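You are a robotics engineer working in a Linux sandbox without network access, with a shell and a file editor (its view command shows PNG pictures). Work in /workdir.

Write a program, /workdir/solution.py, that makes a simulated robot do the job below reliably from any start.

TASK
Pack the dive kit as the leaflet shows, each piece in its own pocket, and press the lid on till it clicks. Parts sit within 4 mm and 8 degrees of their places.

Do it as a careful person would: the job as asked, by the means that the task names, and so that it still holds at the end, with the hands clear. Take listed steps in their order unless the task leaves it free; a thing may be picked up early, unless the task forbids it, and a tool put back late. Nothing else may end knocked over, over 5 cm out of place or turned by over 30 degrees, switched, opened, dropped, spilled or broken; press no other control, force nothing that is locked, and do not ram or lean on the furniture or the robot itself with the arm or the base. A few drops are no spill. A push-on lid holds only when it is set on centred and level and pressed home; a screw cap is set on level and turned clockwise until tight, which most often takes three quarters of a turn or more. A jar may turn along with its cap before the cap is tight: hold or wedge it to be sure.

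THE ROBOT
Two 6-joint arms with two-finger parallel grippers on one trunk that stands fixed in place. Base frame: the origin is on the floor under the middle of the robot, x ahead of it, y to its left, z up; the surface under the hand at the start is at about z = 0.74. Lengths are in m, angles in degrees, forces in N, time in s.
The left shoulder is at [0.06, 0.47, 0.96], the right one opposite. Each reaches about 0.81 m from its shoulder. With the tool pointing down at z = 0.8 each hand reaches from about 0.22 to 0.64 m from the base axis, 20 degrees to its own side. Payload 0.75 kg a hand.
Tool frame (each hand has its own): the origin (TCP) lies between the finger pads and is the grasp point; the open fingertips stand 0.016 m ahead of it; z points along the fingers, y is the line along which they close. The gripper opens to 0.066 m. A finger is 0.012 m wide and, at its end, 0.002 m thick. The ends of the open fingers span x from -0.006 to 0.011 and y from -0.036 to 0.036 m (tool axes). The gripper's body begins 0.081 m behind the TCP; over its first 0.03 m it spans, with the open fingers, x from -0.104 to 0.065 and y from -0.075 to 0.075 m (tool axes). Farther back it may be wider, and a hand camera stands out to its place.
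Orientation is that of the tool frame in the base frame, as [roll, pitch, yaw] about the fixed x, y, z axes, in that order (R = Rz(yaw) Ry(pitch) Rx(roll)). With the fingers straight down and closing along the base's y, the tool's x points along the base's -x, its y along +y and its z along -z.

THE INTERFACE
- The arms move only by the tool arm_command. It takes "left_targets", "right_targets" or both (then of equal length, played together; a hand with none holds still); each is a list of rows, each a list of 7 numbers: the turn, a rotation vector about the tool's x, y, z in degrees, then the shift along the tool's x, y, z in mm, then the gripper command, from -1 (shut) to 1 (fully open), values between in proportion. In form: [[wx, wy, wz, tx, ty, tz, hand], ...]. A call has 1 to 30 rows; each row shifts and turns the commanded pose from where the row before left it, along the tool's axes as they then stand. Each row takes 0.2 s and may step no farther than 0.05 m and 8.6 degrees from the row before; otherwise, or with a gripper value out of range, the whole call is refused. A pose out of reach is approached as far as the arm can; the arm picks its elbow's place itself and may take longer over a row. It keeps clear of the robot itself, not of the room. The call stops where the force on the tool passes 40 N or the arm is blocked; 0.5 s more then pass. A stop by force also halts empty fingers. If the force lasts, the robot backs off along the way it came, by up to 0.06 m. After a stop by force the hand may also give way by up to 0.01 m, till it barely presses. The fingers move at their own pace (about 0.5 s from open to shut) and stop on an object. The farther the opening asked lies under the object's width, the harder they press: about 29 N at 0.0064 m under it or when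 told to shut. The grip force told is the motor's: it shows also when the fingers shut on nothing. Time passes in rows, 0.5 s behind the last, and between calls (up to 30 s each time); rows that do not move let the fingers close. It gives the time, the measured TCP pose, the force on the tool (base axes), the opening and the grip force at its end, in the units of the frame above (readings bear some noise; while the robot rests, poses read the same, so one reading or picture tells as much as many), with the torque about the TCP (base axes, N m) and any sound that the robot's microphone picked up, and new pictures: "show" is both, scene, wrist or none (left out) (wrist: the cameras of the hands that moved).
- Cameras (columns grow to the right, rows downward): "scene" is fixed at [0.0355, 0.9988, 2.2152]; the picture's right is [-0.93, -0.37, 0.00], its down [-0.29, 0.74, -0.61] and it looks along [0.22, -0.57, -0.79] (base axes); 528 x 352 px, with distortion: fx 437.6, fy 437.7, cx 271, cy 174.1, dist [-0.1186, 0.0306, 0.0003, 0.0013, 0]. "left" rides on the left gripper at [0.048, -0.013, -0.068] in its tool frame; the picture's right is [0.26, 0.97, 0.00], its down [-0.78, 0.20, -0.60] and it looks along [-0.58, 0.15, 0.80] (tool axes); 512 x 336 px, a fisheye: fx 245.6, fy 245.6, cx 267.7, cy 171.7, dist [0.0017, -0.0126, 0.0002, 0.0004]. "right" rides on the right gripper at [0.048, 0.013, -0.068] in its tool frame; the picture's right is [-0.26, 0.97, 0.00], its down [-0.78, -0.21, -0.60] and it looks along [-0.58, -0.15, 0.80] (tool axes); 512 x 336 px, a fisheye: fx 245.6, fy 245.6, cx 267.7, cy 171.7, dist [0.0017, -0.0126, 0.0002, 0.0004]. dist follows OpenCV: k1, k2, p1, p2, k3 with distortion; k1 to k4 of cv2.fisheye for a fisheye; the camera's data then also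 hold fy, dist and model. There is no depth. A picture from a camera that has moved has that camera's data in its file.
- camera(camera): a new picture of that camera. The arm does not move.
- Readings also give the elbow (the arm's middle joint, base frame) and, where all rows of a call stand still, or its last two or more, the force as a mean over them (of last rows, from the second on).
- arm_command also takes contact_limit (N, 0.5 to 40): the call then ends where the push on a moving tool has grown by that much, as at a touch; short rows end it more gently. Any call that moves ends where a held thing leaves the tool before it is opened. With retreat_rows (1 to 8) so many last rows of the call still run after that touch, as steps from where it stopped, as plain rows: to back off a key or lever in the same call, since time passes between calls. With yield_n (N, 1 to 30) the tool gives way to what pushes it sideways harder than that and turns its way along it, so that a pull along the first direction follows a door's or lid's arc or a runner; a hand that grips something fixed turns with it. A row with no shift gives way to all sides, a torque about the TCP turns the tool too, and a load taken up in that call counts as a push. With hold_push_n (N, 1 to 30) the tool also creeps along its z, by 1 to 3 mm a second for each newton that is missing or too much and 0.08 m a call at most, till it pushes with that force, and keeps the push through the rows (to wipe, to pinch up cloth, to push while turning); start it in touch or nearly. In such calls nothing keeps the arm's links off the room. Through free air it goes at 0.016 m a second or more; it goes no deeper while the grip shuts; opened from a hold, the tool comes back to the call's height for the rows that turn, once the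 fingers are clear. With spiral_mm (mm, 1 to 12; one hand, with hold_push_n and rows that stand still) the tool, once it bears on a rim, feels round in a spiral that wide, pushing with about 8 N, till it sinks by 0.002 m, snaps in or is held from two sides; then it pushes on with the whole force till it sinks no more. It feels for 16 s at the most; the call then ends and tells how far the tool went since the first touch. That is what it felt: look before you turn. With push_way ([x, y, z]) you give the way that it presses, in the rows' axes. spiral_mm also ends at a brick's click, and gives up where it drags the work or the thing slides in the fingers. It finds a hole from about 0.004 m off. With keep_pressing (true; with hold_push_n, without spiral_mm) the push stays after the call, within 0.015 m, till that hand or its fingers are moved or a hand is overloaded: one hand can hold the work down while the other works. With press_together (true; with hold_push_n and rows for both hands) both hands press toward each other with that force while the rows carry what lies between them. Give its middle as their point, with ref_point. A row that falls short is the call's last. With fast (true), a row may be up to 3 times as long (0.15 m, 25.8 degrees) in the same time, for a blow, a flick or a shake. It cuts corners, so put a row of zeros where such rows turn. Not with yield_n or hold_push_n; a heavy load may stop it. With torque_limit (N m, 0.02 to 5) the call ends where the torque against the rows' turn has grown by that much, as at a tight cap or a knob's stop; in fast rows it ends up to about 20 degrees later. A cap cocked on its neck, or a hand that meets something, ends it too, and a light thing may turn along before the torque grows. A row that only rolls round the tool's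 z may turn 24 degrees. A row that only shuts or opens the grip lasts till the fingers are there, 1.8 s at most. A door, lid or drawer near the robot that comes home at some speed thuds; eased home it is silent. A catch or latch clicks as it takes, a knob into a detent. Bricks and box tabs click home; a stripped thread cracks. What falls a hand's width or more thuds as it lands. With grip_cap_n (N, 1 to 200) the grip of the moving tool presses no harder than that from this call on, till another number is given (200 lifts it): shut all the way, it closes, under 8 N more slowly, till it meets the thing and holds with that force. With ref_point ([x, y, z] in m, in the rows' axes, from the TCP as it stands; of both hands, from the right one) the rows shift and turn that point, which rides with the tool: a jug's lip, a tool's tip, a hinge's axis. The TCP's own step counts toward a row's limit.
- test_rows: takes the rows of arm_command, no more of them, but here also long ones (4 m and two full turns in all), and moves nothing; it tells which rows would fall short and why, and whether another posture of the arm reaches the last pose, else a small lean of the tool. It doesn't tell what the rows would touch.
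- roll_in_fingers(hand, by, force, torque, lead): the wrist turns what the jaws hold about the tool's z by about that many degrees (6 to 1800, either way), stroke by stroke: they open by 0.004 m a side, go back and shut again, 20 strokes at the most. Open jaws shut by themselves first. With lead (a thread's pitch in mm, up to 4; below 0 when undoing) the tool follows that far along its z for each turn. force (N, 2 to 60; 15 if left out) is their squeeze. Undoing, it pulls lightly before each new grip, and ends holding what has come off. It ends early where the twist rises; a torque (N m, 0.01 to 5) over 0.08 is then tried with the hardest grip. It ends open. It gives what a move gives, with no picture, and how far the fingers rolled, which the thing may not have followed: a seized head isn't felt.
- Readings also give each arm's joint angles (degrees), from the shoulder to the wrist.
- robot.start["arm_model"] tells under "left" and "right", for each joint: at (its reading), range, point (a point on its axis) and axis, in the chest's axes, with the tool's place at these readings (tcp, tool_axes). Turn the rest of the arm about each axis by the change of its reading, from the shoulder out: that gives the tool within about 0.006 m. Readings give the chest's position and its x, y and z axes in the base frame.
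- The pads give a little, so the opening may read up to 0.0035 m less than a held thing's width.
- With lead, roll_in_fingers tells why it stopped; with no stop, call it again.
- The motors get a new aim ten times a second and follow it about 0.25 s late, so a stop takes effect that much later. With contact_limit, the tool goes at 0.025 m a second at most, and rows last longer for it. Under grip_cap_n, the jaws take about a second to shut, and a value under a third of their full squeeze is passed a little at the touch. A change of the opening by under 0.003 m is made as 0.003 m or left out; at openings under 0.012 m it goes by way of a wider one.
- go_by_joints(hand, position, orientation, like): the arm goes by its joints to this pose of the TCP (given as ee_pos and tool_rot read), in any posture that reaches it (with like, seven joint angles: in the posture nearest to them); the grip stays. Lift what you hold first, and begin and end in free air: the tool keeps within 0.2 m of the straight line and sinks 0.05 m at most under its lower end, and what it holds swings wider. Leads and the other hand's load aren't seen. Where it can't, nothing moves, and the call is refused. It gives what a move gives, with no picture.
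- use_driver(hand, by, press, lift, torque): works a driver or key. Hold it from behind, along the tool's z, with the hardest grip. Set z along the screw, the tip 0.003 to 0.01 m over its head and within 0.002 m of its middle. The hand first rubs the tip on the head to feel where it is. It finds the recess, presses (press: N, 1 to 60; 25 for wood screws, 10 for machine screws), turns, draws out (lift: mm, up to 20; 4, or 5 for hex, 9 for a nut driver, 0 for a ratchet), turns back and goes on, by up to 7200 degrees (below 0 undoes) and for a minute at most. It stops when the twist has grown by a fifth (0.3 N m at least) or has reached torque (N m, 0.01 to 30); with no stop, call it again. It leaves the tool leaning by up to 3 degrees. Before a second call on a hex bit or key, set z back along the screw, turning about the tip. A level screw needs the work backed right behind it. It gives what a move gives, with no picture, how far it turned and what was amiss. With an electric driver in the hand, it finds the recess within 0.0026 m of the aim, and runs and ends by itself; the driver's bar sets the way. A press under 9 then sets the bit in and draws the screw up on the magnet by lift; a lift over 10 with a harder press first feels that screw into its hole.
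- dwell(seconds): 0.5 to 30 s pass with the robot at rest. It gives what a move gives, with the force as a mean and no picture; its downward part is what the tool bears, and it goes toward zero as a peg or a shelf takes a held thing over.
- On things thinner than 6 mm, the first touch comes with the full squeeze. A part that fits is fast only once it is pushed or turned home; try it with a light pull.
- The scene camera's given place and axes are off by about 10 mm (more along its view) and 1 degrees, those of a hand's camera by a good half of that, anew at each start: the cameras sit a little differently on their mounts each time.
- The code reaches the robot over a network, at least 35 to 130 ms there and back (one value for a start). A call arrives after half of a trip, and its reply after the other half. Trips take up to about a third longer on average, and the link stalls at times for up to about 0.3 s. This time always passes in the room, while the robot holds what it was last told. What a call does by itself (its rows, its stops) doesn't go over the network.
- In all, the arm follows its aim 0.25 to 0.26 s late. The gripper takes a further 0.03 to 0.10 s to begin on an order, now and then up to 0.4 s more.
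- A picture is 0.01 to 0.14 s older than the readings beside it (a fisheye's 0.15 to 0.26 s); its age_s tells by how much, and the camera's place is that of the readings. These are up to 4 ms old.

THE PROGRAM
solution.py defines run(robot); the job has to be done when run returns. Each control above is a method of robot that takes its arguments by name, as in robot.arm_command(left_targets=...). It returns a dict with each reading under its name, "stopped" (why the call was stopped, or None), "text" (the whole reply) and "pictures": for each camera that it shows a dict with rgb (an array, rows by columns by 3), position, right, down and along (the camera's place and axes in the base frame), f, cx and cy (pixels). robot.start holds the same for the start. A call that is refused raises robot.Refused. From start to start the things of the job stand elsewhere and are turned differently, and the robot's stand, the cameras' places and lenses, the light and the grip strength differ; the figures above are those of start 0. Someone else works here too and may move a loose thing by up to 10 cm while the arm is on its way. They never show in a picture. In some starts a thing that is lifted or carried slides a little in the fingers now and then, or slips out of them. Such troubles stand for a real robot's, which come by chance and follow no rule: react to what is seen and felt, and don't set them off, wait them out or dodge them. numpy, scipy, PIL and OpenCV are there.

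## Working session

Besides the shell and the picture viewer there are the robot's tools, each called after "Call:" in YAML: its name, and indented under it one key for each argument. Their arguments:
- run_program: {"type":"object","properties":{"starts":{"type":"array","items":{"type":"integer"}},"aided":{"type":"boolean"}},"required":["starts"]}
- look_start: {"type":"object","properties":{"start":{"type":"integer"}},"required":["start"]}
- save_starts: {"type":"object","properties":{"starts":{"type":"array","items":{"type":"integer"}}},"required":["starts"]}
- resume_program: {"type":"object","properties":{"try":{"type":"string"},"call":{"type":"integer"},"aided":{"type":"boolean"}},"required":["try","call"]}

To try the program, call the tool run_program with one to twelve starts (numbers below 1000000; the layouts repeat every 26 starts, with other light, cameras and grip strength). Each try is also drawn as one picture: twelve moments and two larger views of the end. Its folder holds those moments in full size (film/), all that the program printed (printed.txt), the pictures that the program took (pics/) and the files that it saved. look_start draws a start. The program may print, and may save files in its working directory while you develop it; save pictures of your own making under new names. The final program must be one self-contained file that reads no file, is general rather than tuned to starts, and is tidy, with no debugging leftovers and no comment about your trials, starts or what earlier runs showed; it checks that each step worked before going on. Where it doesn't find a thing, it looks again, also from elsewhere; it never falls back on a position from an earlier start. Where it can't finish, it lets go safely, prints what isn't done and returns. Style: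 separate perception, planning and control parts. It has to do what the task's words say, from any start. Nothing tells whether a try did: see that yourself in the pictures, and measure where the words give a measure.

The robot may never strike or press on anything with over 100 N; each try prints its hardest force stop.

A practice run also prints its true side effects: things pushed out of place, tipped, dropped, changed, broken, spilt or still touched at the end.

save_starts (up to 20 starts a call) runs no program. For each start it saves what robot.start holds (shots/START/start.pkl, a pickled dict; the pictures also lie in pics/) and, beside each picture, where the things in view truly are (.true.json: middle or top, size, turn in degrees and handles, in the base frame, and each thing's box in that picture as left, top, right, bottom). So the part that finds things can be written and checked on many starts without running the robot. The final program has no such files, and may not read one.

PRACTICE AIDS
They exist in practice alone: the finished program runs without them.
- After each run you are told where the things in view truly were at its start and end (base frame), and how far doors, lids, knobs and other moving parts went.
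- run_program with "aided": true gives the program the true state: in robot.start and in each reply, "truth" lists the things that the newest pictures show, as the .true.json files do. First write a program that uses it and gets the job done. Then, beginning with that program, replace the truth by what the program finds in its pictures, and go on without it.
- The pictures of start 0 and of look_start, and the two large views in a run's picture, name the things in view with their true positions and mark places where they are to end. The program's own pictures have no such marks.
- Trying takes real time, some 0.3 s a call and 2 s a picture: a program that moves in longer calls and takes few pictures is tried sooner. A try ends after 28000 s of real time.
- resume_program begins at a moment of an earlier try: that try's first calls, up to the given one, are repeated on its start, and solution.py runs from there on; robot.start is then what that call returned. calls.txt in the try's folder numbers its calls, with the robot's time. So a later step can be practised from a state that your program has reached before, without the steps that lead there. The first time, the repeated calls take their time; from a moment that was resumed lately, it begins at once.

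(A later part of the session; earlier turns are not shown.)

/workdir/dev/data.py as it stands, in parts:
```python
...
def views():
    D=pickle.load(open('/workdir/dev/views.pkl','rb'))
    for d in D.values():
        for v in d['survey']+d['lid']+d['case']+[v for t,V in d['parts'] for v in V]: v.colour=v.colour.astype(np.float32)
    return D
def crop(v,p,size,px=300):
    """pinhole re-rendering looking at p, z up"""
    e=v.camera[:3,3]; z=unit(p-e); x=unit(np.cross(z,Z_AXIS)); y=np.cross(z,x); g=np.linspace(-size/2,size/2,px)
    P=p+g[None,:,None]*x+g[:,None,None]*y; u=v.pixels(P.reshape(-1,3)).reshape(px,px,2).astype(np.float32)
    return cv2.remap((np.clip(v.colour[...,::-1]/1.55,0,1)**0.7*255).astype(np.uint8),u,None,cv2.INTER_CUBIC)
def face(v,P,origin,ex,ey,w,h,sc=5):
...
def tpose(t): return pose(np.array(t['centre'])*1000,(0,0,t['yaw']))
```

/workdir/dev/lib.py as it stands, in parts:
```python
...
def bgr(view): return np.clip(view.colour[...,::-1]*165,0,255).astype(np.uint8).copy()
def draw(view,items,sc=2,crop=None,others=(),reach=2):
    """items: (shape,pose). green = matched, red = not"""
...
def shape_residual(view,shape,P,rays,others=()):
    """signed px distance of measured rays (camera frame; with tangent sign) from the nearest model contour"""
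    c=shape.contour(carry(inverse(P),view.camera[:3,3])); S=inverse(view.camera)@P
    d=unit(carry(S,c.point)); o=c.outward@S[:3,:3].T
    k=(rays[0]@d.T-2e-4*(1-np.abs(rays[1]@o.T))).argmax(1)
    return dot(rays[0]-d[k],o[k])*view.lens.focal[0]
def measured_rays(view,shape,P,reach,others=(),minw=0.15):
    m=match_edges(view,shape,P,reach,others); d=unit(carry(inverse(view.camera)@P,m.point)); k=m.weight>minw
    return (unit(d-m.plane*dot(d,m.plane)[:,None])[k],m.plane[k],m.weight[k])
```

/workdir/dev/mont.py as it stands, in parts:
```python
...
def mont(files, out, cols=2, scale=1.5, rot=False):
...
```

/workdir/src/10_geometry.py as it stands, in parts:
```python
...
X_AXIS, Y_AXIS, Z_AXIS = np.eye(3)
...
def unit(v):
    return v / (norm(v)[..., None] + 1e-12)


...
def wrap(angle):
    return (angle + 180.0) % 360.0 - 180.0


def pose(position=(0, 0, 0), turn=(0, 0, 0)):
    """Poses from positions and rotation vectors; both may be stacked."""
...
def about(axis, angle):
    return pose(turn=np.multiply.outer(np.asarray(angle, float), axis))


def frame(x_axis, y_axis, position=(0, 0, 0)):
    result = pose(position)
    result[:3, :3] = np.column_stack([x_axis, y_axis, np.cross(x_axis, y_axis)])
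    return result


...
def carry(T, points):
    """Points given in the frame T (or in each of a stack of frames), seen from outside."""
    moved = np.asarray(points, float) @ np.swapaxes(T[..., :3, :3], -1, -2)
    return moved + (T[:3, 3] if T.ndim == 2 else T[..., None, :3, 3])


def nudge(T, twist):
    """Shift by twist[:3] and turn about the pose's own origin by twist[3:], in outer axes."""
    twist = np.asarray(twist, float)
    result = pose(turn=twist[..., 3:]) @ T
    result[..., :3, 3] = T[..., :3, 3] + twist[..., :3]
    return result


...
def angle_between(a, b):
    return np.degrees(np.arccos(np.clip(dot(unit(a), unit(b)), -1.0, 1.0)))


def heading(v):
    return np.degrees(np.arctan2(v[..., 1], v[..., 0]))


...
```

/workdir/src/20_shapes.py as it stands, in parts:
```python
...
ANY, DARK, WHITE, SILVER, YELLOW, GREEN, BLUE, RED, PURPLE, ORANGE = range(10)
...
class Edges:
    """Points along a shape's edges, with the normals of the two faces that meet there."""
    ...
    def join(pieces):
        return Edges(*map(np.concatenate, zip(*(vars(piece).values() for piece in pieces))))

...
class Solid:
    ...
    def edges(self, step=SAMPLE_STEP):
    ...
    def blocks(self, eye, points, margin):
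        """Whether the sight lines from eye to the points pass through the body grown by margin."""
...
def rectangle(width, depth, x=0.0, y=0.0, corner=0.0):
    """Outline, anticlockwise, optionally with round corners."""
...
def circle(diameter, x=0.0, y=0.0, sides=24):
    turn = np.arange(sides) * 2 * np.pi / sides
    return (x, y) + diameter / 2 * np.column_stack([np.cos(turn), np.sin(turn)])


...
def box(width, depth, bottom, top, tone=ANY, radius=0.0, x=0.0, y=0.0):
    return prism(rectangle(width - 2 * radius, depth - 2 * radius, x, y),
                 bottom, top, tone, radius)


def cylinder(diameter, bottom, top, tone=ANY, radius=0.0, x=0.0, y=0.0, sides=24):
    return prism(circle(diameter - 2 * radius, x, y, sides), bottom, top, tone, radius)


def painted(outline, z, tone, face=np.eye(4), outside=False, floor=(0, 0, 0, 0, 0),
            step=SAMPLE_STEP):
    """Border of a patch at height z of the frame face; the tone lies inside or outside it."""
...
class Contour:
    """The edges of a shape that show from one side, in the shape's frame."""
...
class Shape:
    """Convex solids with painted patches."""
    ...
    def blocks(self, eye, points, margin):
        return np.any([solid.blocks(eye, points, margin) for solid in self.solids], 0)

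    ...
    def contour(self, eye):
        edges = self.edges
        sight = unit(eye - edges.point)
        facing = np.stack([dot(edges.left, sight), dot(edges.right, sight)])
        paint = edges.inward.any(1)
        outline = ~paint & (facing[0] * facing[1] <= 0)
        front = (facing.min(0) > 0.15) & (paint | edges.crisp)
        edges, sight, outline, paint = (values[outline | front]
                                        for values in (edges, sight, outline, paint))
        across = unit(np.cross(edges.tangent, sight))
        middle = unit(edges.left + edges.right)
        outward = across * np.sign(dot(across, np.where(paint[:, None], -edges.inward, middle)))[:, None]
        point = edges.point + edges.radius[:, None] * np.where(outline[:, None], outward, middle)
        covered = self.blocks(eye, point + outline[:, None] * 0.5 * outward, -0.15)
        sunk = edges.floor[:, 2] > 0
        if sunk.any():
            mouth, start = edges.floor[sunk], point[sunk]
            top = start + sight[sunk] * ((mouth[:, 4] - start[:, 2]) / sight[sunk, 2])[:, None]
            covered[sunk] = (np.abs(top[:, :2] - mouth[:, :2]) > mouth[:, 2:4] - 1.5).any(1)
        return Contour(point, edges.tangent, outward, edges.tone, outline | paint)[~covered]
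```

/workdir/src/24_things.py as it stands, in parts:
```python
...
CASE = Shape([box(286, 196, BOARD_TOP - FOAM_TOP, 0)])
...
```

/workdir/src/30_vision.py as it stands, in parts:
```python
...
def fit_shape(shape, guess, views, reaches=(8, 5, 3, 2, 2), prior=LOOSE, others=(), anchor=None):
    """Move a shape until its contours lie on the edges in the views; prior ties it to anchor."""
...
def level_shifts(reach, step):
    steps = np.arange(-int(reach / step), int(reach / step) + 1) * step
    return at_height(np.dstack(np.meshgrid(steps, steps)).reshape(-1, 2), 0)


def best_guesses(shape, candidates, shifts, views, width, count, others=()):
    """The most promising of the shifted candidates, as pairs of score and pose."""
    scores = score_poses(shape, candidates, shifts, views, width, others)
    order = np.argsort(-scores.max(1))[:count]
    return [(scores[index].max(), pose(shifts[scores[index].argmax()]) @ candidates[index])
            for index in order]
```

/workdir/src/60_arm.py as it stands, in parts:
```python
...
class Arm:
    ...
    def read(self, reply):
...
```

View /workdir/view/a.png

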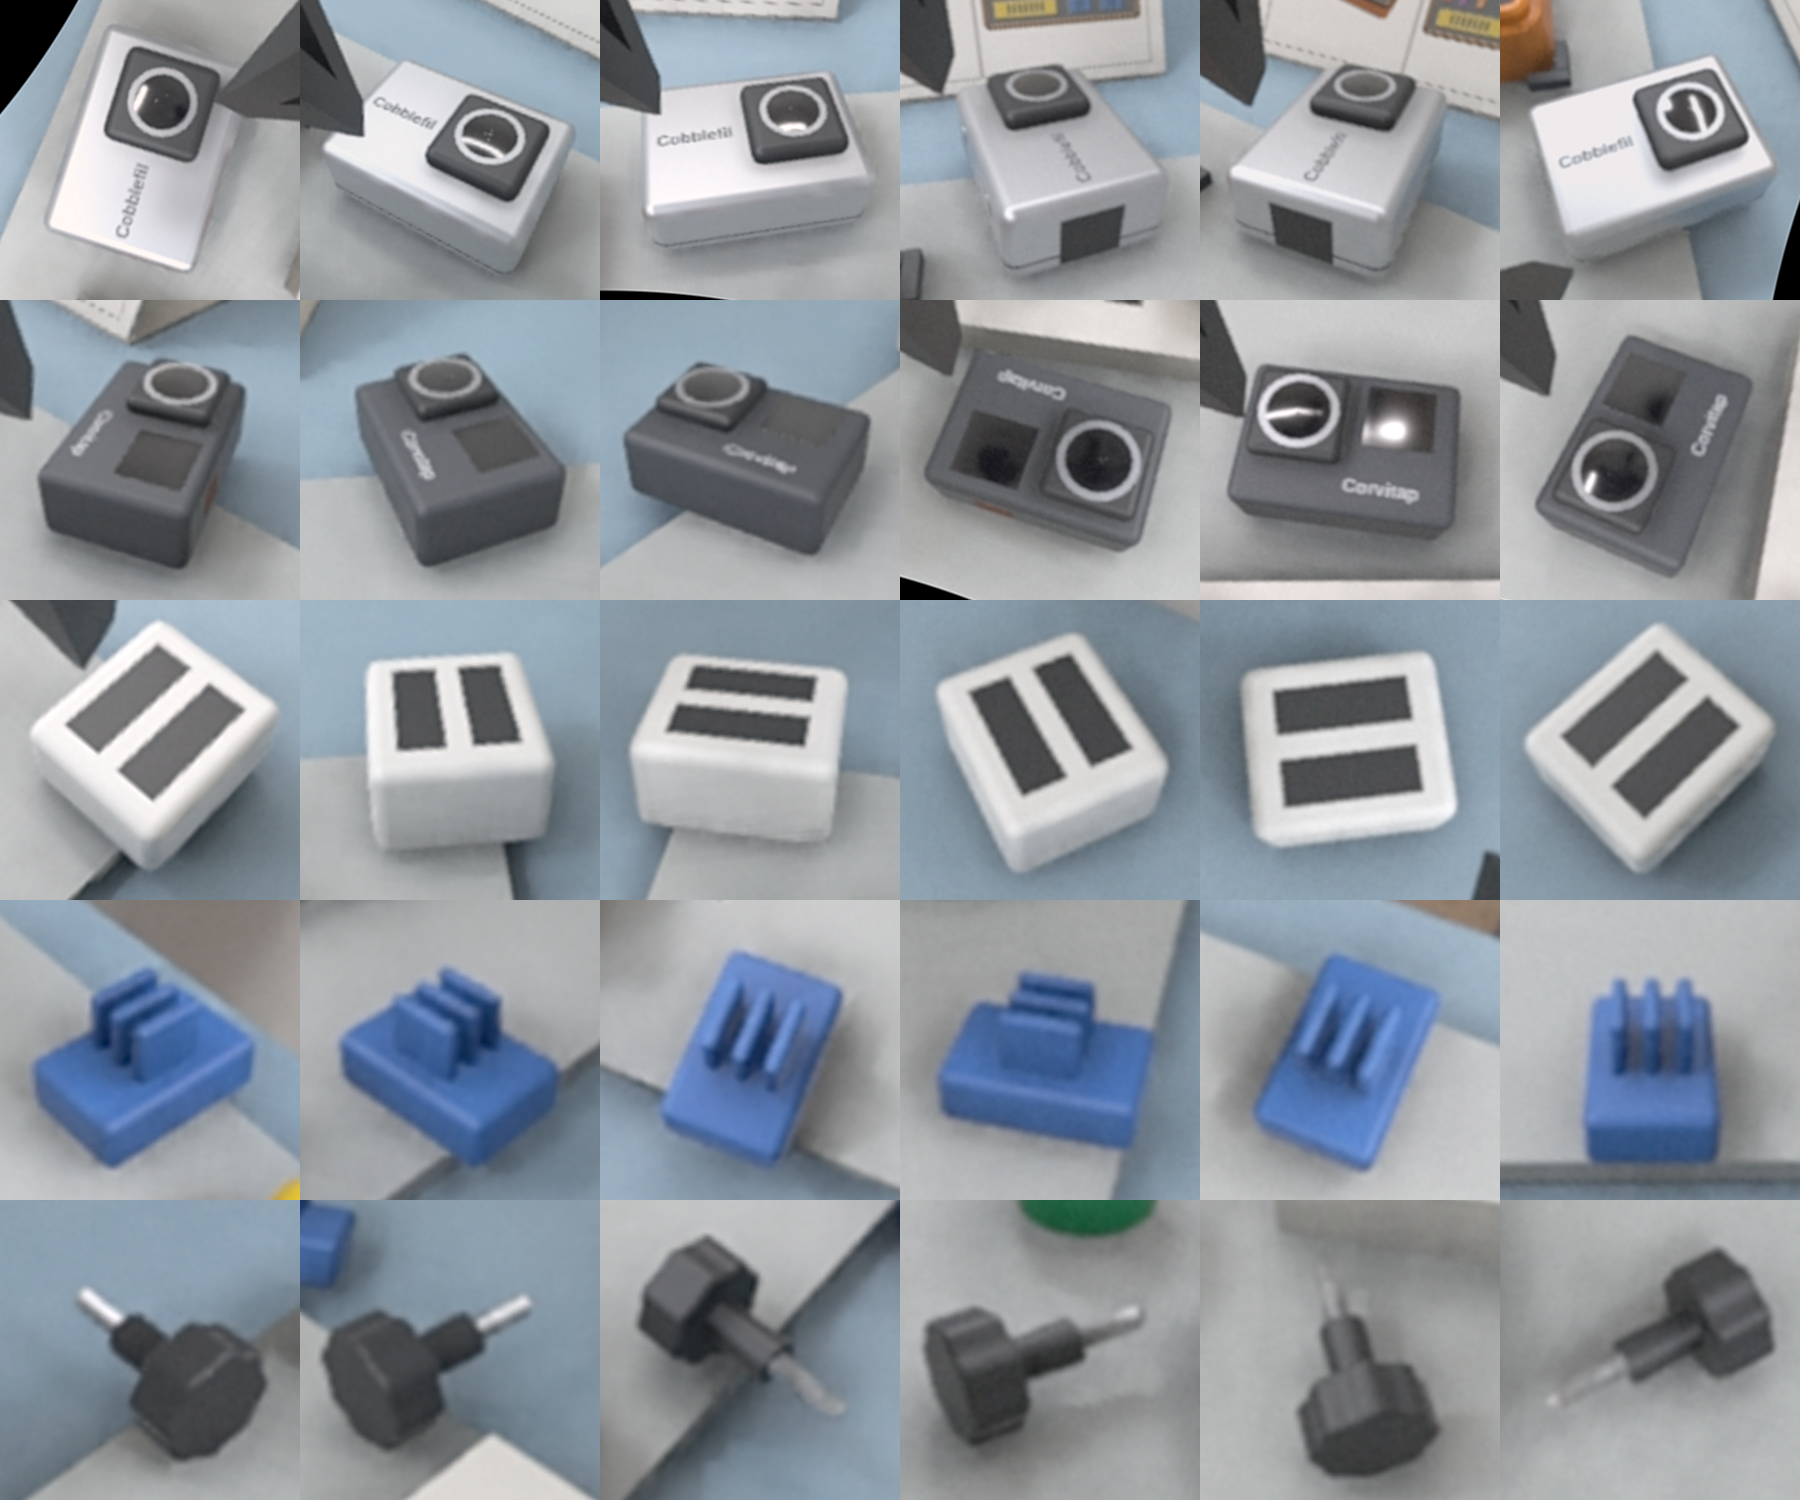

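```bash
cd /workdir && cat > dev/t5.py <<'E'
import sys; sys.path.insert(0,'dev')
from data import *
D=views(); ims=[]
for name,size,S in (('light',65,(0,9)),('float',140,(0,9)),('battery',60,(0,9)),('filter',110,(0,9))):
    for s in S:
        t,V=sorted([p for p in D[s]['parts'] if name in p[0]['name']],key=lambda p:p[0]['centre'][0])[-1]
        ims+=[crop(v,np.array(t['centre'])*1000,size) for v in V[:3]]
mont(ims,'view/a.png',6,1)
mont([bgr(v)[::-1,::-1] for s in (0,9) for v in D[s]['lid'][:6]][::1][:9],'view/b.png',3,1.15)
E
python dev/t5.py
```

```text
(no output)
```

View /workdir/view/a.png

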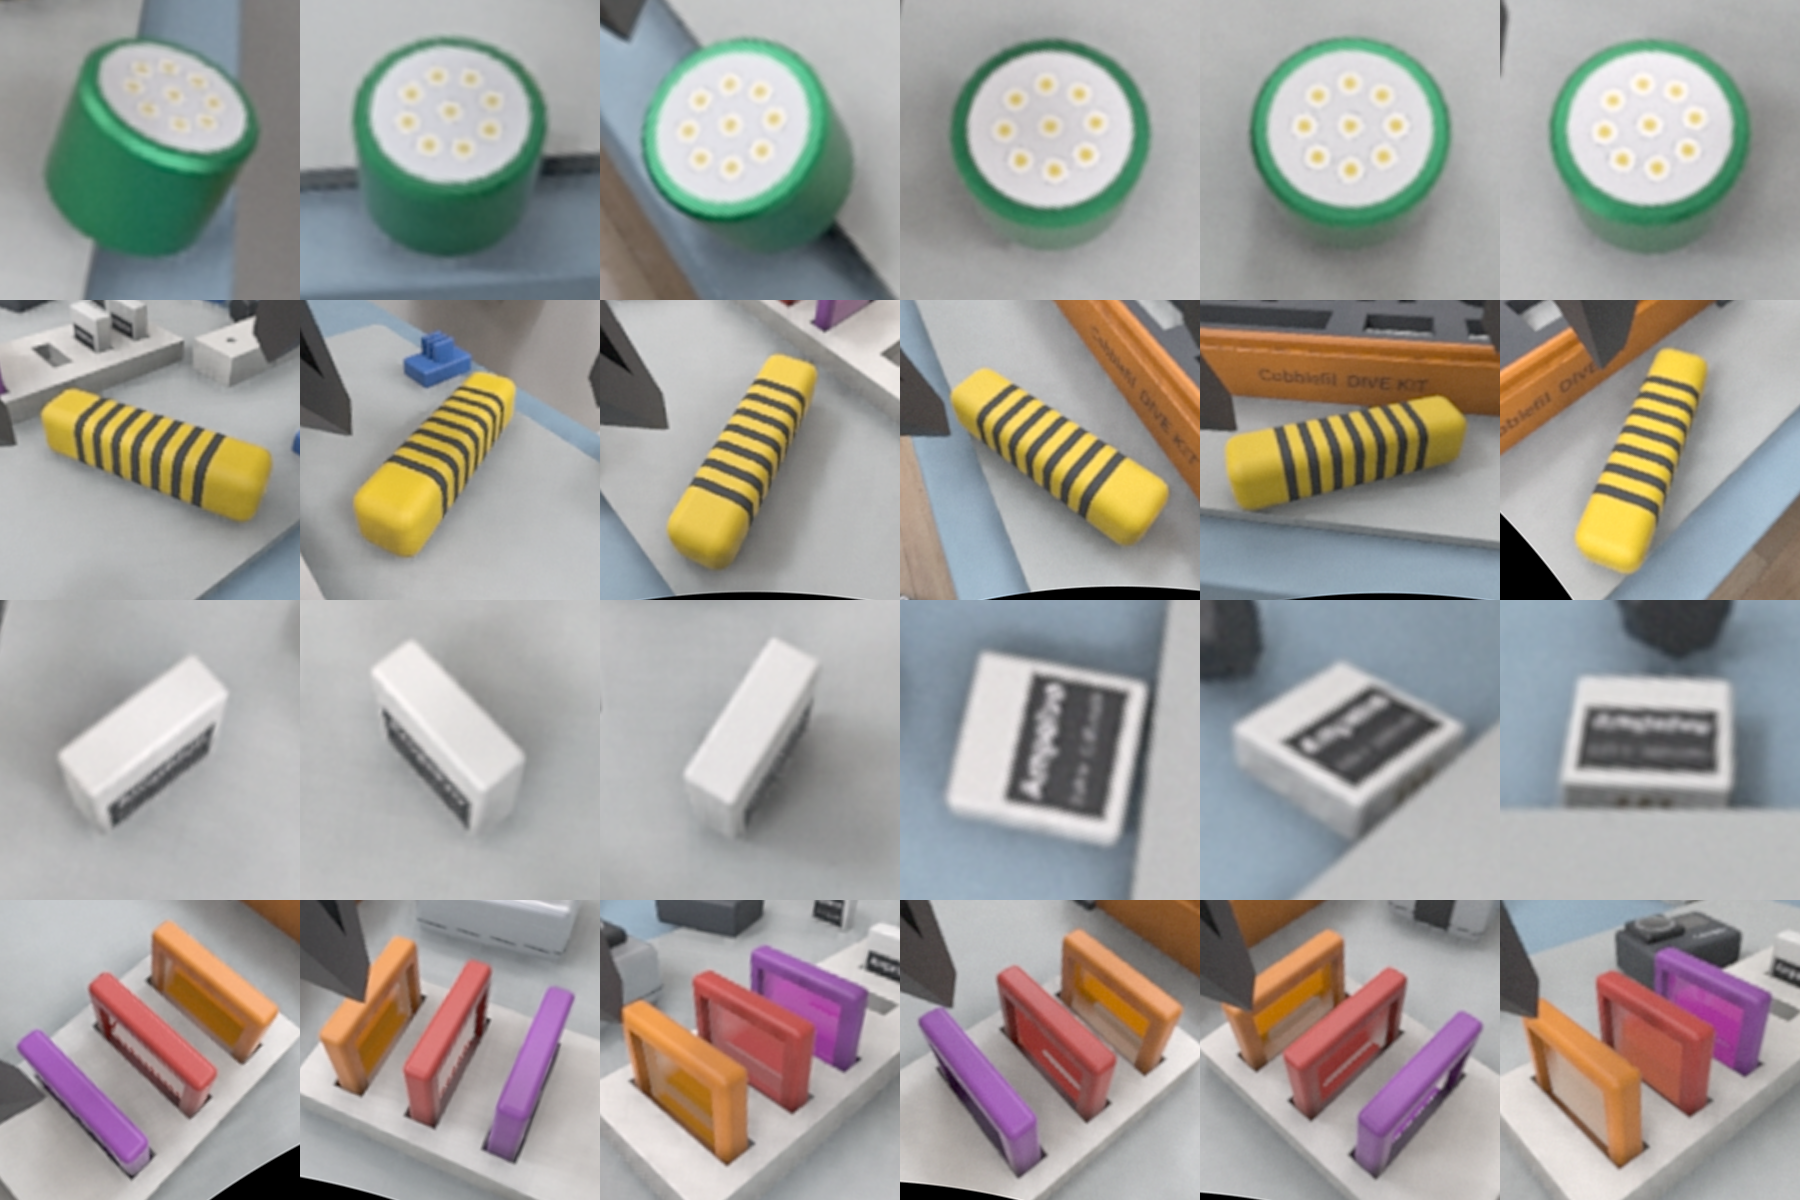

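View /workdir/view/b.png

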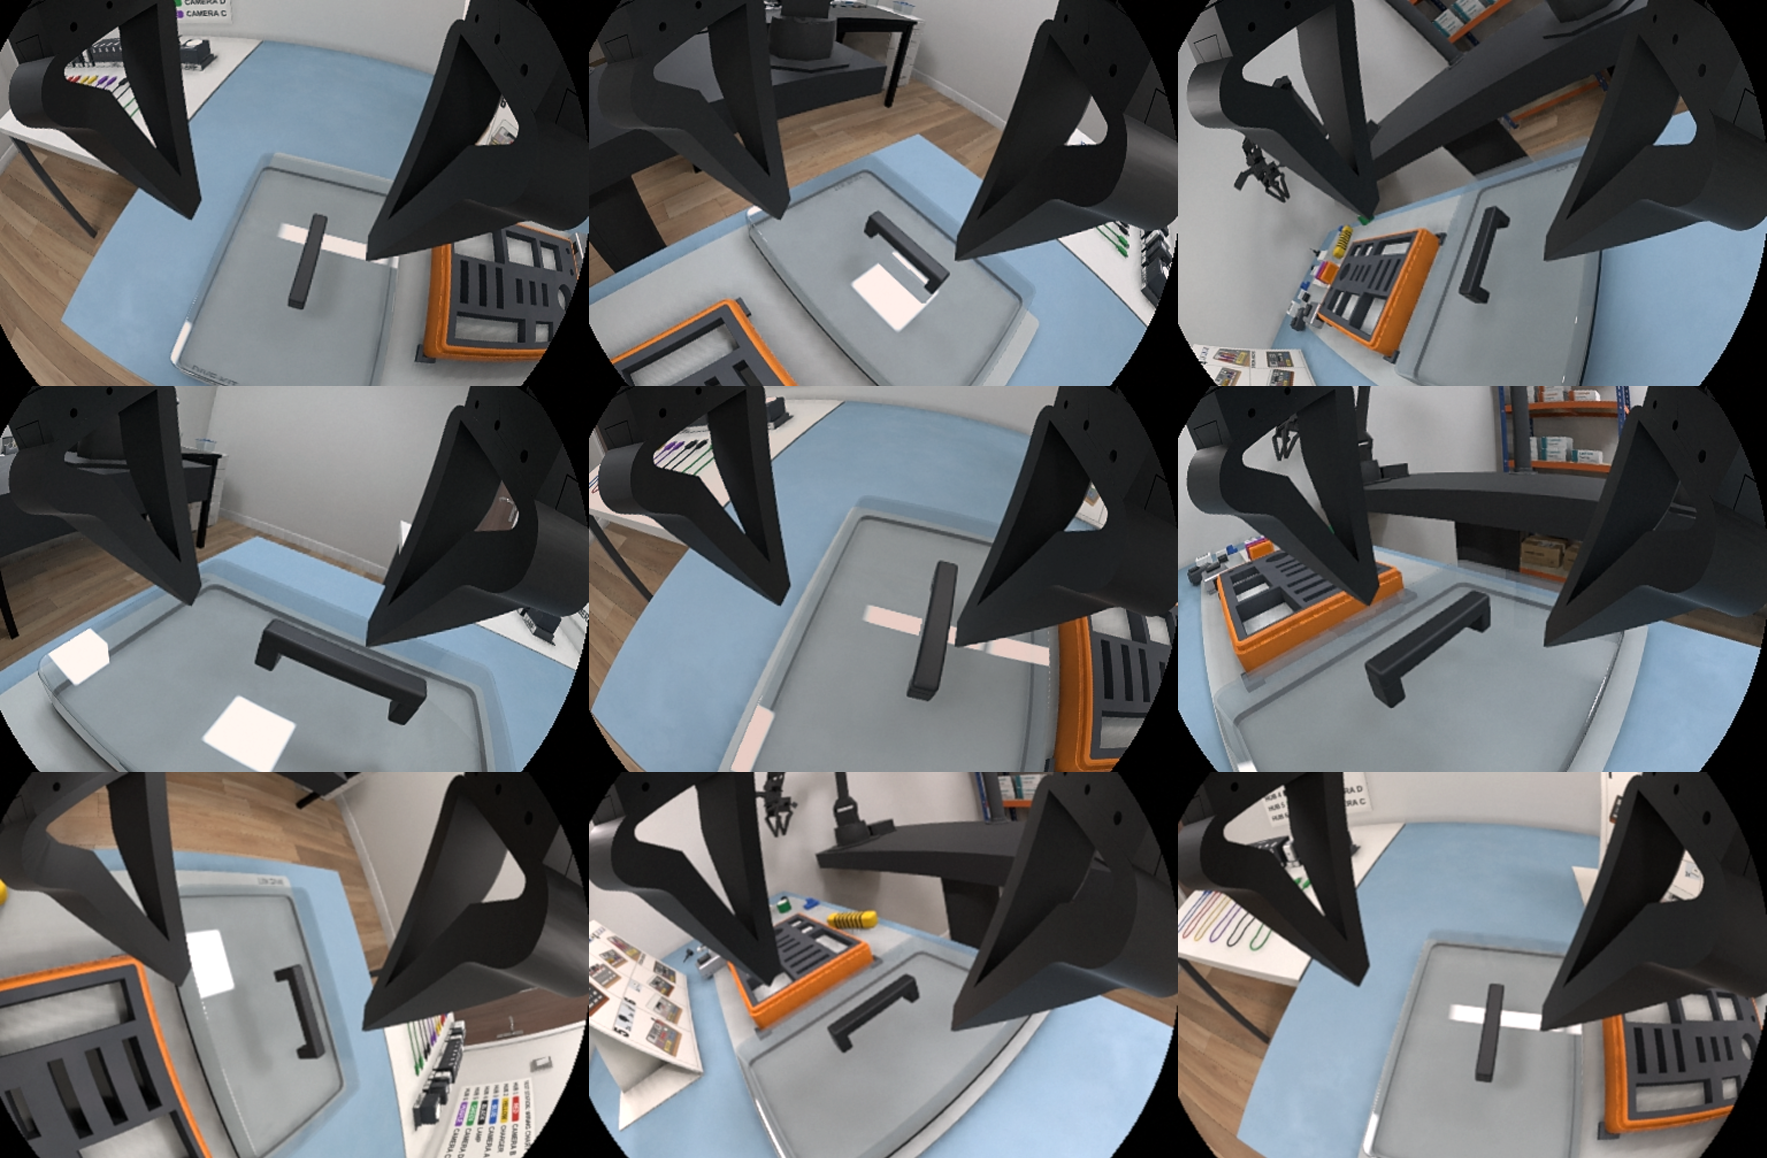

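```bash
cd /workdir && cat > dev/t5.py <<'E'
import sys; sys.path.insert(0,'dev')
from data import *
D=views(); ims=[]
def get(name,s,k=-1): return sorted([p for p in D[s]['parts'] if name in p[0]['name']],key=lambda p:p[0]['centre'][0])[k]
def best(V,P,n,o=(0,0,0)): return max(V,key=lambda v:unit(v.camera[:3,3]-carry(P,o))@(P[:3,:3]@n))
def add(name,s,o,ex,ey,w,h,k=-1,sc=4):
    t,V=get(name,s,k); P=tpose(t); ims.append(face(best(V,P,np.cross(ex,ey),o),P,o,ex,ey,w,h,sc))
add('housing',0,(0,0,20),X_AXIS,Y_AXIS,100,80); add('housing',9,(-40,0,0),-Y_AXIS,Z_AXIS,100,80); add('housing',0,(0,-29,0),X_AXIS,Z_AXIS,100,80)
add('camera',9,(0,0,15.5),X_AXIS,Y_AXIS,100,80); add('camera',0,(0,23,0),-X_AXIS,Z_AXIS,100,80); add('charger',9,(0,0,14),X_AXIS,Y_AXIS,100,80)
add('buckle',9,(0,0,13),X_AXIS,Y_AXIS,66,53,0,6); add('buckle',0,(0,13,0),-X_AXIS,Z_AXIS,66,53,0,6); add('battery',0,(0,5.5,0),-X_AXIS,Z_AXIS,66,53,-1,6)
add('float',9,(0,0,14),X_AXIS,Y_AXIS,130,60,-1,3); add('light',9,(0,0,15),X_AXIS,Y_AXIS,66,53,0,6)
t,V=get('screw',9,0); P=tpose(t); ims.append(face(best(V,P,Z_AXIS),P,(0,0,0),X_AXIS,Y_AXIS,66,53,6))
P=tpose([t for t in D[9]['truth'] if 'lid' in t['name']][0]); V=D[9]['lid']
ims.append(face(best(V,P,Z_AXIS),P,(0,0,31),X_AXIS,Y_AXIS,130,100,3)); ims.append(face(best(V,P,Y_AXIS),P,(0,6,10),-X_AXIS,Z_AXIS,130,100,3)); ims.append(face(best(V,P,Z_AXIS),P,(-110,-70,-28),X_AXIS,Y_AXIS,130,100,3));ims.append(face(best(V,P,-Y_AXIS),P,(0,-98,-10),X_AXIS,Z_AXIS,130,100,3))
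mont(ims,'view/a.png',4,1)
E
python dev/t5.py
```

```text
(no output)
```

View /workdir/view/a.png

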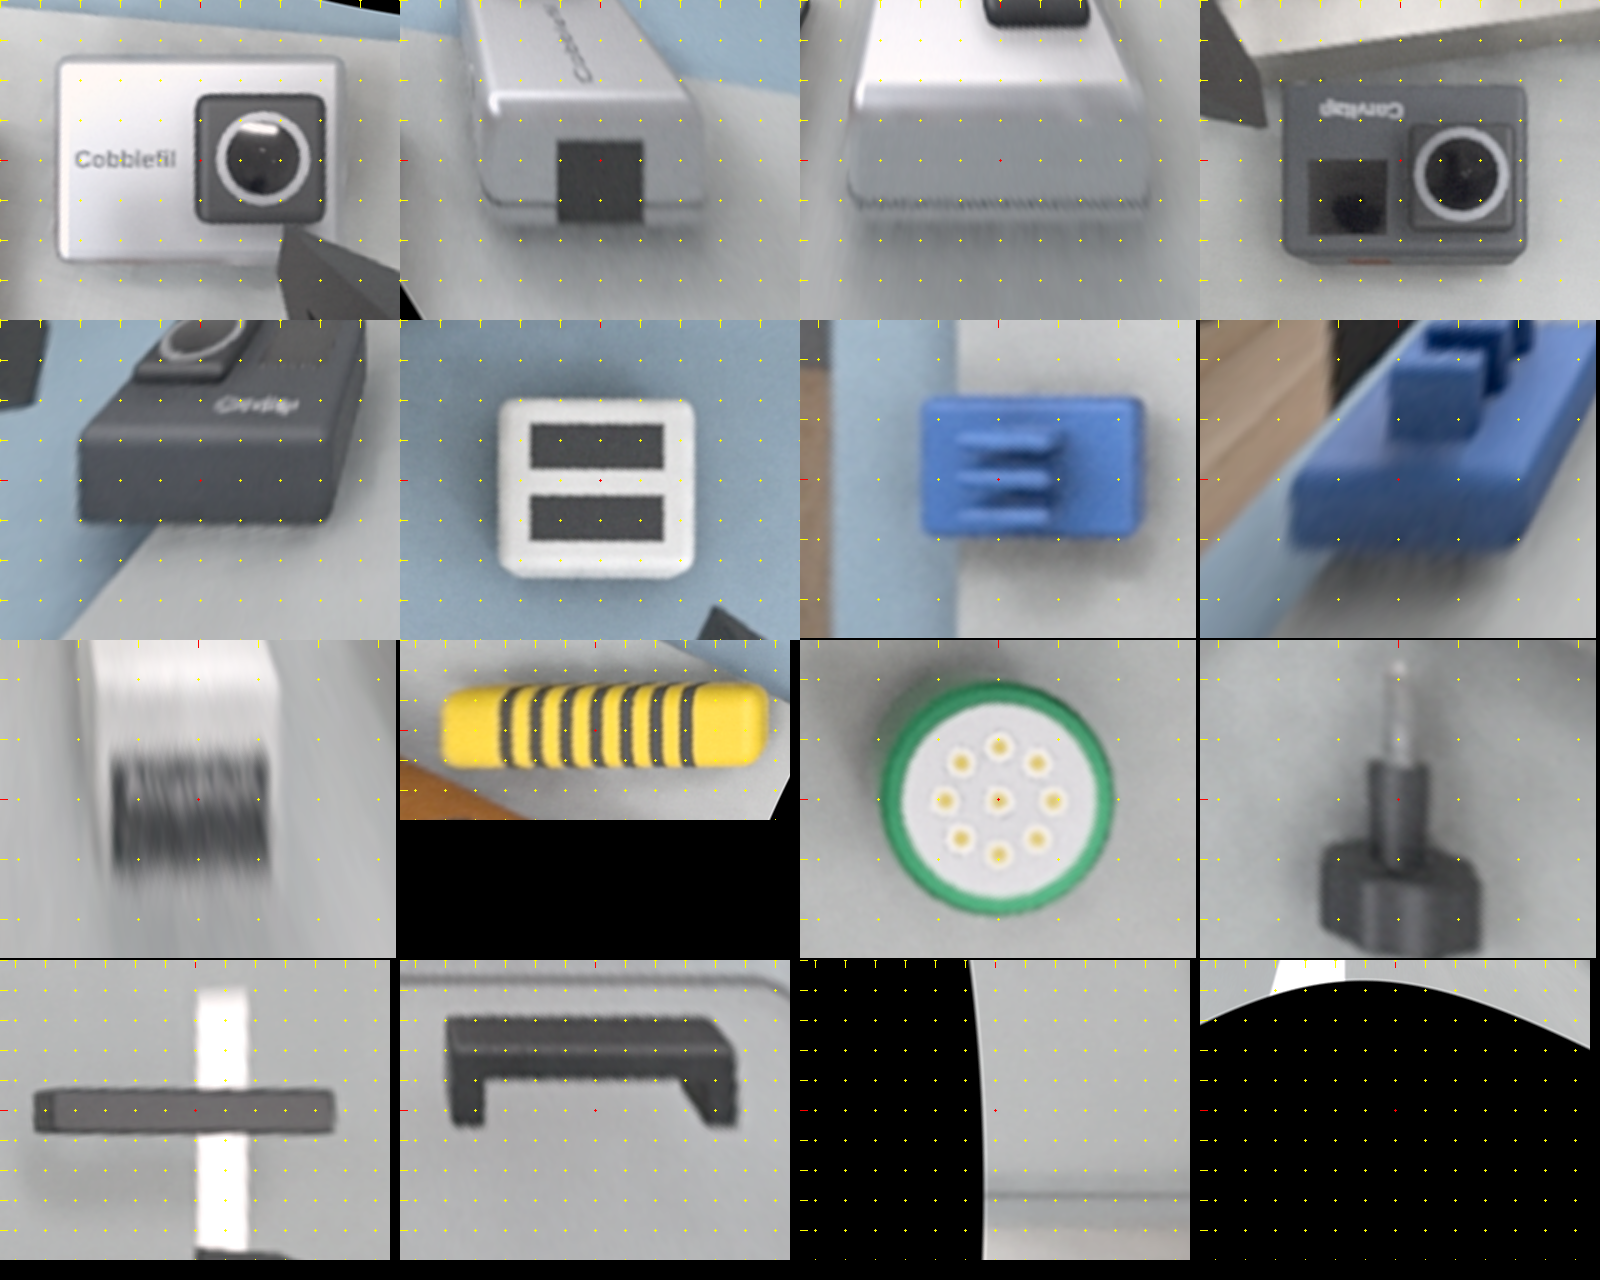

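```bash
cd /workdir && python - <<'E'
s=open('src/20_shapes.py').read()
s=s.replace("""        return Contour(point, edges.tangent, outward, edges.tone, outline | paint)[~covered]
""","""        beyond = point + outward - 200 * sight
        for solid in self.solids if len(self.solids) > 1 else ():
            outline &= ~(solid.blocks(eye, beyond, 0.0) & (edges.tone == solid.tone))
        return Contour(point, edges.tangent, outward, edges.tone, outline | paint)[~covered]
""")
open('src/20_shapes.py','w').write(s)
E
cat > dev/shapefit.py <<'E'
import sys; sys.path.insert(0,'dev')
from data import *
SIDES=[frame(-X_AXIS,Z_AXIS),frame(X_AXIS,Z_AXIS)]
M={}
def model(**p):
    def d(f): M[f.__name__.rstrip('_')]=(f,p); return f
    return d
@model(L=80,W=58,zt=12,r=4,bx=15,by=0,bw=33,br=2.5,top=20,ring=24,lw=22,lz0=-16,lz1=5)
def housing(L,W,zt,r,bx,by,bw,br,top,ring,lw,lz0,lz1):
    return Shape([box(L,W,-20,zt,SILVER,r),box(bw,bw,zt-br,top,DARK,br,bx,by)],[painted(circle(ring,bx,by),top,DARK,outside=True),painted(rectangle(lw,lz1-lz0,0,(lz0+lz1)/2),L/2,DARK,frame(-Y_AXIS,Z_AXIS))])
@model(L=66,W=46,zt=9.5,r=2.5,bx=15.5,by=-4,bw=26,br=2,top=15.5,ring=24,inner=19)
def camera(L,W,zt,r,bx,by,bw,br,top,ring,inner):
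    return Shape([box(L,W,-15.5,zt,DARK,r),box(bw,bw,zt-br,top,DARK,br,bx,by)],[painted(circle(ring,bx,by),top,DARK,outside=True),painted(circle(inner,bx,by),top,DARK)])
@model(L=50,W=44,top=14,r=4,sl=33,sw=11.5,sx=0,sy=9)
def charger(L,W,top,r,sl,sw,sx,sy):
    return Shape([box(L,W,-14,top,WHITE,r)],[painted(rectangle(sl,sw,sx,y),top,DARK) for y in (sy,-sy)])
@model(L=40,W=26,zt=-1,r=2,pl=15,pw=3,px=0,py=6,top=13)
def buckle(L,W,zt,r,pl,pw,px,py,top):
    return Shape([box(L,W,-13,zt,BLUE,r)]+[box(pl,pw,zt-1,top,BLUE,0.8,px,y) for y in (-py,0,py)])
@model(L=32,W=11,top=17,r=1.,ll=26,z0=-13,z1=7)
def battery(L,W,top,r,ll,z0,z1):
    return Shape([box(L,W,-17,top,WHITE,r)],[painted(rectangle(ll,z1-z0,0,(z0+z1)/2),W/2,DARK,f) for f in SIDES])
@model(L=110,W=28,top=14,r=7,bx=30,bw=4,bz=14)
def float_(L,W,top,r,bx,bw,bz):
    e=Edges.join([painted(rectangle(bw,14,x),bz,DARK,about(X_AXIS,a)) for x in (-bx,bx) for a in (0,90,180,270)])
    return Shape([box(L,W,-14,top,YELLOW,r)],[e[np.abs(e.tangent[:,0])<0.5]])
@model(D=40,top=15,r=2.5,d=32,dz=15)
def light(D,top,r,d,dz): return Shape([cylinder(D,-15,top,GREEN,r,sides=32)],[painted(circle(d,sides=32),dz,GREEN,outside=True)])
@model(D=25,zk=9,r=1.5,dc=9.5,zc=-6,ds=5,z0=-22.5)
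def screw(D,zk,r,dc,zc,ds,z0): return Shape([cylinder(D,zk,22.5,DARK,r),cylinder(dc,zc,zk+0.5,DARK,0.3,sides=16),cylinder(ds,z0,zc+0.5,ANY,0.3,sides=12)],step=2)
@model(L=52,W=10,r=2,top=22)
def filter_(L,W,r,top): return Shape([box(L,W,-22,top,RED,r)])
@model(L=94,W=14,z0=20,r=1.5,px=41,pl=12,pw=12,zs=3,GL=284,GW=194,gl=278,gw=188,gz=-29,gr=10)
def lid(L,W,z0,r,px,pl,pw,zs,GL,GW,gl,gw,gz,gr):
    return Shape([box(L,W,z0,31,DARK,r)]+[box(pl,pw,zs,z0+2,DARK,r,x) for x in (-px,px)],[painted(rectangle(GL,GW,corner=gr),gz,DARK,step=6),painted(rectangle(gl,gw,corner=gr-3),gz,DARK,outside=True,step=6)])
def upright_guesses(t):
    P=tpose(t)
    if t['tilt']<45: return [P]
    if t['tilt']>150: return [P@about(X_AXIS,180)]
    return [pose(P[:3,3])@about(Z_AXIS,y)@about(a,s*t['tilt']) for y in range(0,360,15) for a in (X_AXIS,Y_AXIS) for s in (1,)]
def instances(D,name):
    out=[]
    for s,d in D.items():
        C=d['casepose']; rack=(box(210,70,-40,-24,x=293,y=-10),C)
        if name=='lid':
            t=[t for t in d['truth'] if 'lid' in t['name']][0]
            if s: out.append((t,d['lid'],[]))
        for t,V in d['parts']:
            if name in t['name'] and not (name=='battery' and abs(t['centre'][2]-0.769)<1e-4): out.append((t,V,[rack,(CASE,C)]))
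    return out
if __name__=='__main__':
    D=views(); ims=[]; OUT={}
    for name in sys.argv[1:]:
        f,p0=M[name]; x=np.array(list(p0.values()),float); x0=x.copy(); I=instances(D,name); sh=f(*x); P=[]
        for t,V,O in I:
            G=upright_guesses(t)
            if len(G)>1: G=[g for _,g in best_guesses(sh,G,level_shifts(2,2),V[:3],2,4)]
            P.append(max((fit_shape(sh,g,V,(12,8,8,5,5,3,2,2),others=O) for g in G),key=lambda f:f.quality).pose)
        for it in range(4):
            sh=f(*x); F=[fit_shape(sh,p,V,(3,2),others=O) for (t,V,O),p in zip(I,P)]; P=[a.pose for a in F]
            R=[[measured_rays(v,sh,p,3 if it<2 else 2,O) for v in V] for (t,V,O),p in zip(I,P)]
            def res(sh,i,p): return np.concatenate([shape_residual(v,sh,p,r) for v,r in zip(I[i][1],R[i])])
            S=[f(*(x+0.02*e)) for e in np.eye(len(x))]; H=np.eye(len(x))*0.3; g=0.3*(x-x0)
            for i,p in enumerate(P):
                r=res(sh,i,p); A=np.clip(np.array([(res(s,i,p)-r)/0.02 for s in S]).T,-4,4); B=np.clip(np.array([(res(sh,i,nudge(p,0.02*e))-r)/0.02 for e in np.eye(6)]).T,-9,9)
                w=np.concatenate([r_[2] for r_ in R[i]])/(1+(r/(1 if it<2 else 0.5))**2); A=A-B@np.linalg.solve((B.T*w)@B+np.eye(6)*1e-2,(B.T*w)@A); H+=(A.T*w)@A; g+=(A.T*w)@r
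            x=x-np.linalg.solve(H,g)
        sh=f(*x); F=[fit_shape(sh,p,V,(3,2),others=O) for (t,V,O),p in zip(I,P)]
        print(name,' '.join('%s=%.1f'%kv for kv in zip(p0,x)))
        for (t,V,O),a in zip(I,F): print('   q %.2f'%a.quality,'dpos',a.pose[:3,3]-np.array(t['centre'])*1000,'tilt %.1f/%d'%(angle_between(a.pose[:3,2],Z_AXIS),t['tilt']),'dyaw %.1f'%wrap(heading(a.pose[:3,0])-t['yaw']))
        OUT[name]=(x,[a.pose for a in F])
        ims+=[draw(v,[(sh,a.pose)],300/(130 if name!='lid' else 400),130 if name!='lid' else 400,O) for (t,V,O),a in list(zip(I,F))[:2] for v in V[:3]]
    pickle.dump(OUT,open('dev/shapes_%s.pkl'%sys.argv[1],'wb')); mont(ims,'view/%s.png'%('a' if sys.argv[1]=='housing' else 'b'),6,1)
E
(python dev/shapefit.py housing camera charger buckle battery > /tmp/a.txt 2>&1 &  python dev/shapefit.py float light screw filter lid > /tmp/b.txt 2>&1; wait; cat /tmp/a.txt /tmp/b.txt)
```

```text
housing L=80.2 W=58.0 zt=11.9 r=5.4 bx=15.1 by=-0.1 bw=33.4 br=3.8 top=19.1 ring=23.4 lw=21.9 lz0=-17.1 lz1=4.0
   q 0.79 dpos [0.9  0.   1.01] tilt 1.2/0 dyaw 0.1
   q 0.95 dpos [-0.19  0.05  1.46] tilt 0.2/0 dyaw -0.1
   q 0.94 dpos [ 0.61 -0.19  1.82] tilt 1.4/0 dyaw 0.5
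camera L=66.3 W=45.9 zt=9.7 r=4.1 bx=15.2 by=-4.1 bw=26.7 br=1.9 top=15.7 ring=23.4 inner=18.4
   q 0.82 dpos [ 1.04 -0.12  0.98] tilt 0.7/0 dyaw -0.5
   q 0.96 dpos [-0.15 -0.02  1.23] tilt 0.1/0 dyaw 0.0
   q 0.90 dpos [ 0.24 -0.89  0.6 ] tilt 6.2/7 dyaw -0.1
charger L=50.5 W=44.0 top=13.8 r=4.4 sl=33.6 sw=11.6 sx=0.0 sy=9.0
   q 0.90 dpos [ 1.59 -0.3   1.51] tilt 0.1/0 dyaw 0.3
   q 0.99 dpos [ 0.67 -0.09 -0.23] tilt 0.6/0 dyaw -0.3
   q 0.94 dpos [ 0.26 -1.38  0.95] tilt 11.4/11 dyaw 0.2
buckle L=39.6 W=25.5 zt=-0.3 r=2.0 pl=15.2 pw=2.8 px=-0.1 py=6.3 top=12.8
   q 0.00 dpos [0.62 0.43 0.86] tilt 5.6/15 dyaw 0.8
   q 0.00 dpos [ 0.74 -0.47  0.34] tilt 0.1/0 dyaw -0.7
   q 0.00 dpos [-0.5   0.34 -0.15] tilt 0.4/0 dyaw -0.3
   q 0.33 dpos [ 0.19 -0.19  0.07] tilt 0.4/0 dyaw -0.1
   q 0.00 dpos [ 0.97 -0.62  0.93] tilt 1.4/0 dyaw -0.1
   q 0.00 dpos [ 0.21 -0.43  0.37] tilt 0.5/0 dyaw -0.2
battery L=31.8 W=10.9 top=16.7 r=1.3 ll=26.6 z0=-13.7 z1=5.7
   q 0.67 dpos [ 1.1  -0.26  0.07] tilt 0.2/0 dyaw 0.2
   q 0.84 dpos [ 0.36 -0.08  0.67] tilt 89.9/90 dyaw -0.3
   q 0.80 dpos [ 0.22 -0.67  0.77] tilt 90.1/90 dyaw 105.5
   q 0.72 dpos [ 0.21 -0.52  0.78] tilt 0.6/0 dyaw -0.3
   q 0.74 dpos [ 0.35 -0.38  0.66] tilt 0.1/0 dyaw 0.3
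float L=109.3 W=27.2 top=13.9 r=6.1 bx=30.0 bw=4.5 bz=14.1
   q 0.87 dpos [ 0.12 -0.58  0.42] tilt 1.0/0 dyaw 0.3
   q 0.87 dpos [-0.09  0.2   0.29] tilt 0.4/0 dyaw 0.3
   q 0.88 dpos [0.4  0.11 0.14] tilt 0.5/0 dyaw 0.0
light D=39.5 top=12.6 r=-0.4 d=32.4 dz=14.1
   q 0.74 dpos [-0.14 -0.37  1.56] tilt 19.7/20 dyaw 5.0
   q 0.74 dpos [-0.09  0.26  1.03] tilt 1.0/0 dyaw -14.9
   q 0.94 dpos [ 0.71 -0.73  1.8 ] tilt 0.2/0 dyaw 4.1
screw D=25.1 zk=9.6 r=2.3 dc=9.5 zc=-6.0 ds=4.5 z0=-21.7
   q 0.77 dpos [ 1.22 -0.52  0.93] tilt 179.4/180 dyaw -37.7
   q 0.77 dpos [ 0.88 -0.38  0.45] tilt 89.1/90 dyaw 0.6
   q 0.82 dpos [-0.17  0.63  0.02] tilt 72.5/72 dyaw -44.9
   q 0.80 dpos [-0.19  0.05 -0.2 ] tilt 88.8/90 dyaw -1.2
   q 0.92 dpos [ 0.6  -1.53  0.44] tilt 89.3/90 dyaw -172.5
   q 0.82 dpos [-0.06 -0.26 -0.14] tilt 89.6/90 dyaw 0.3
filter L=51.4 W=9.5 r=2.0 top=21.9
   q 0.91 dpos [0.38 0.15 0.19] tilt 1.2/0 dyaw -0.1
   q 0.84 dpos [0.27 0.27 0.35] tilt 0.5/0 dyaw -0.4
   q 0.91 dpos [ 0.09 -0.45  0.5 ] tilt 0.2/0 dyaw 0.0
lid L=95.2 W=13.8 z0=23.8 r=2.6 px=41.9 pl=12.0 pw=13.0 zs=3.1 GL=288.8 GW=198.1 gl=276.7 gw=187.0 gz=-27.4 gr=11.9
   q 0.57 dpos [0.08 0.44 1.41] tilt 0.1/0 dyaw -0.1
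   q 0.61 dpos [-0.01 -0.85  1.21] tilt 0.3/0 dyaw 0.1
```

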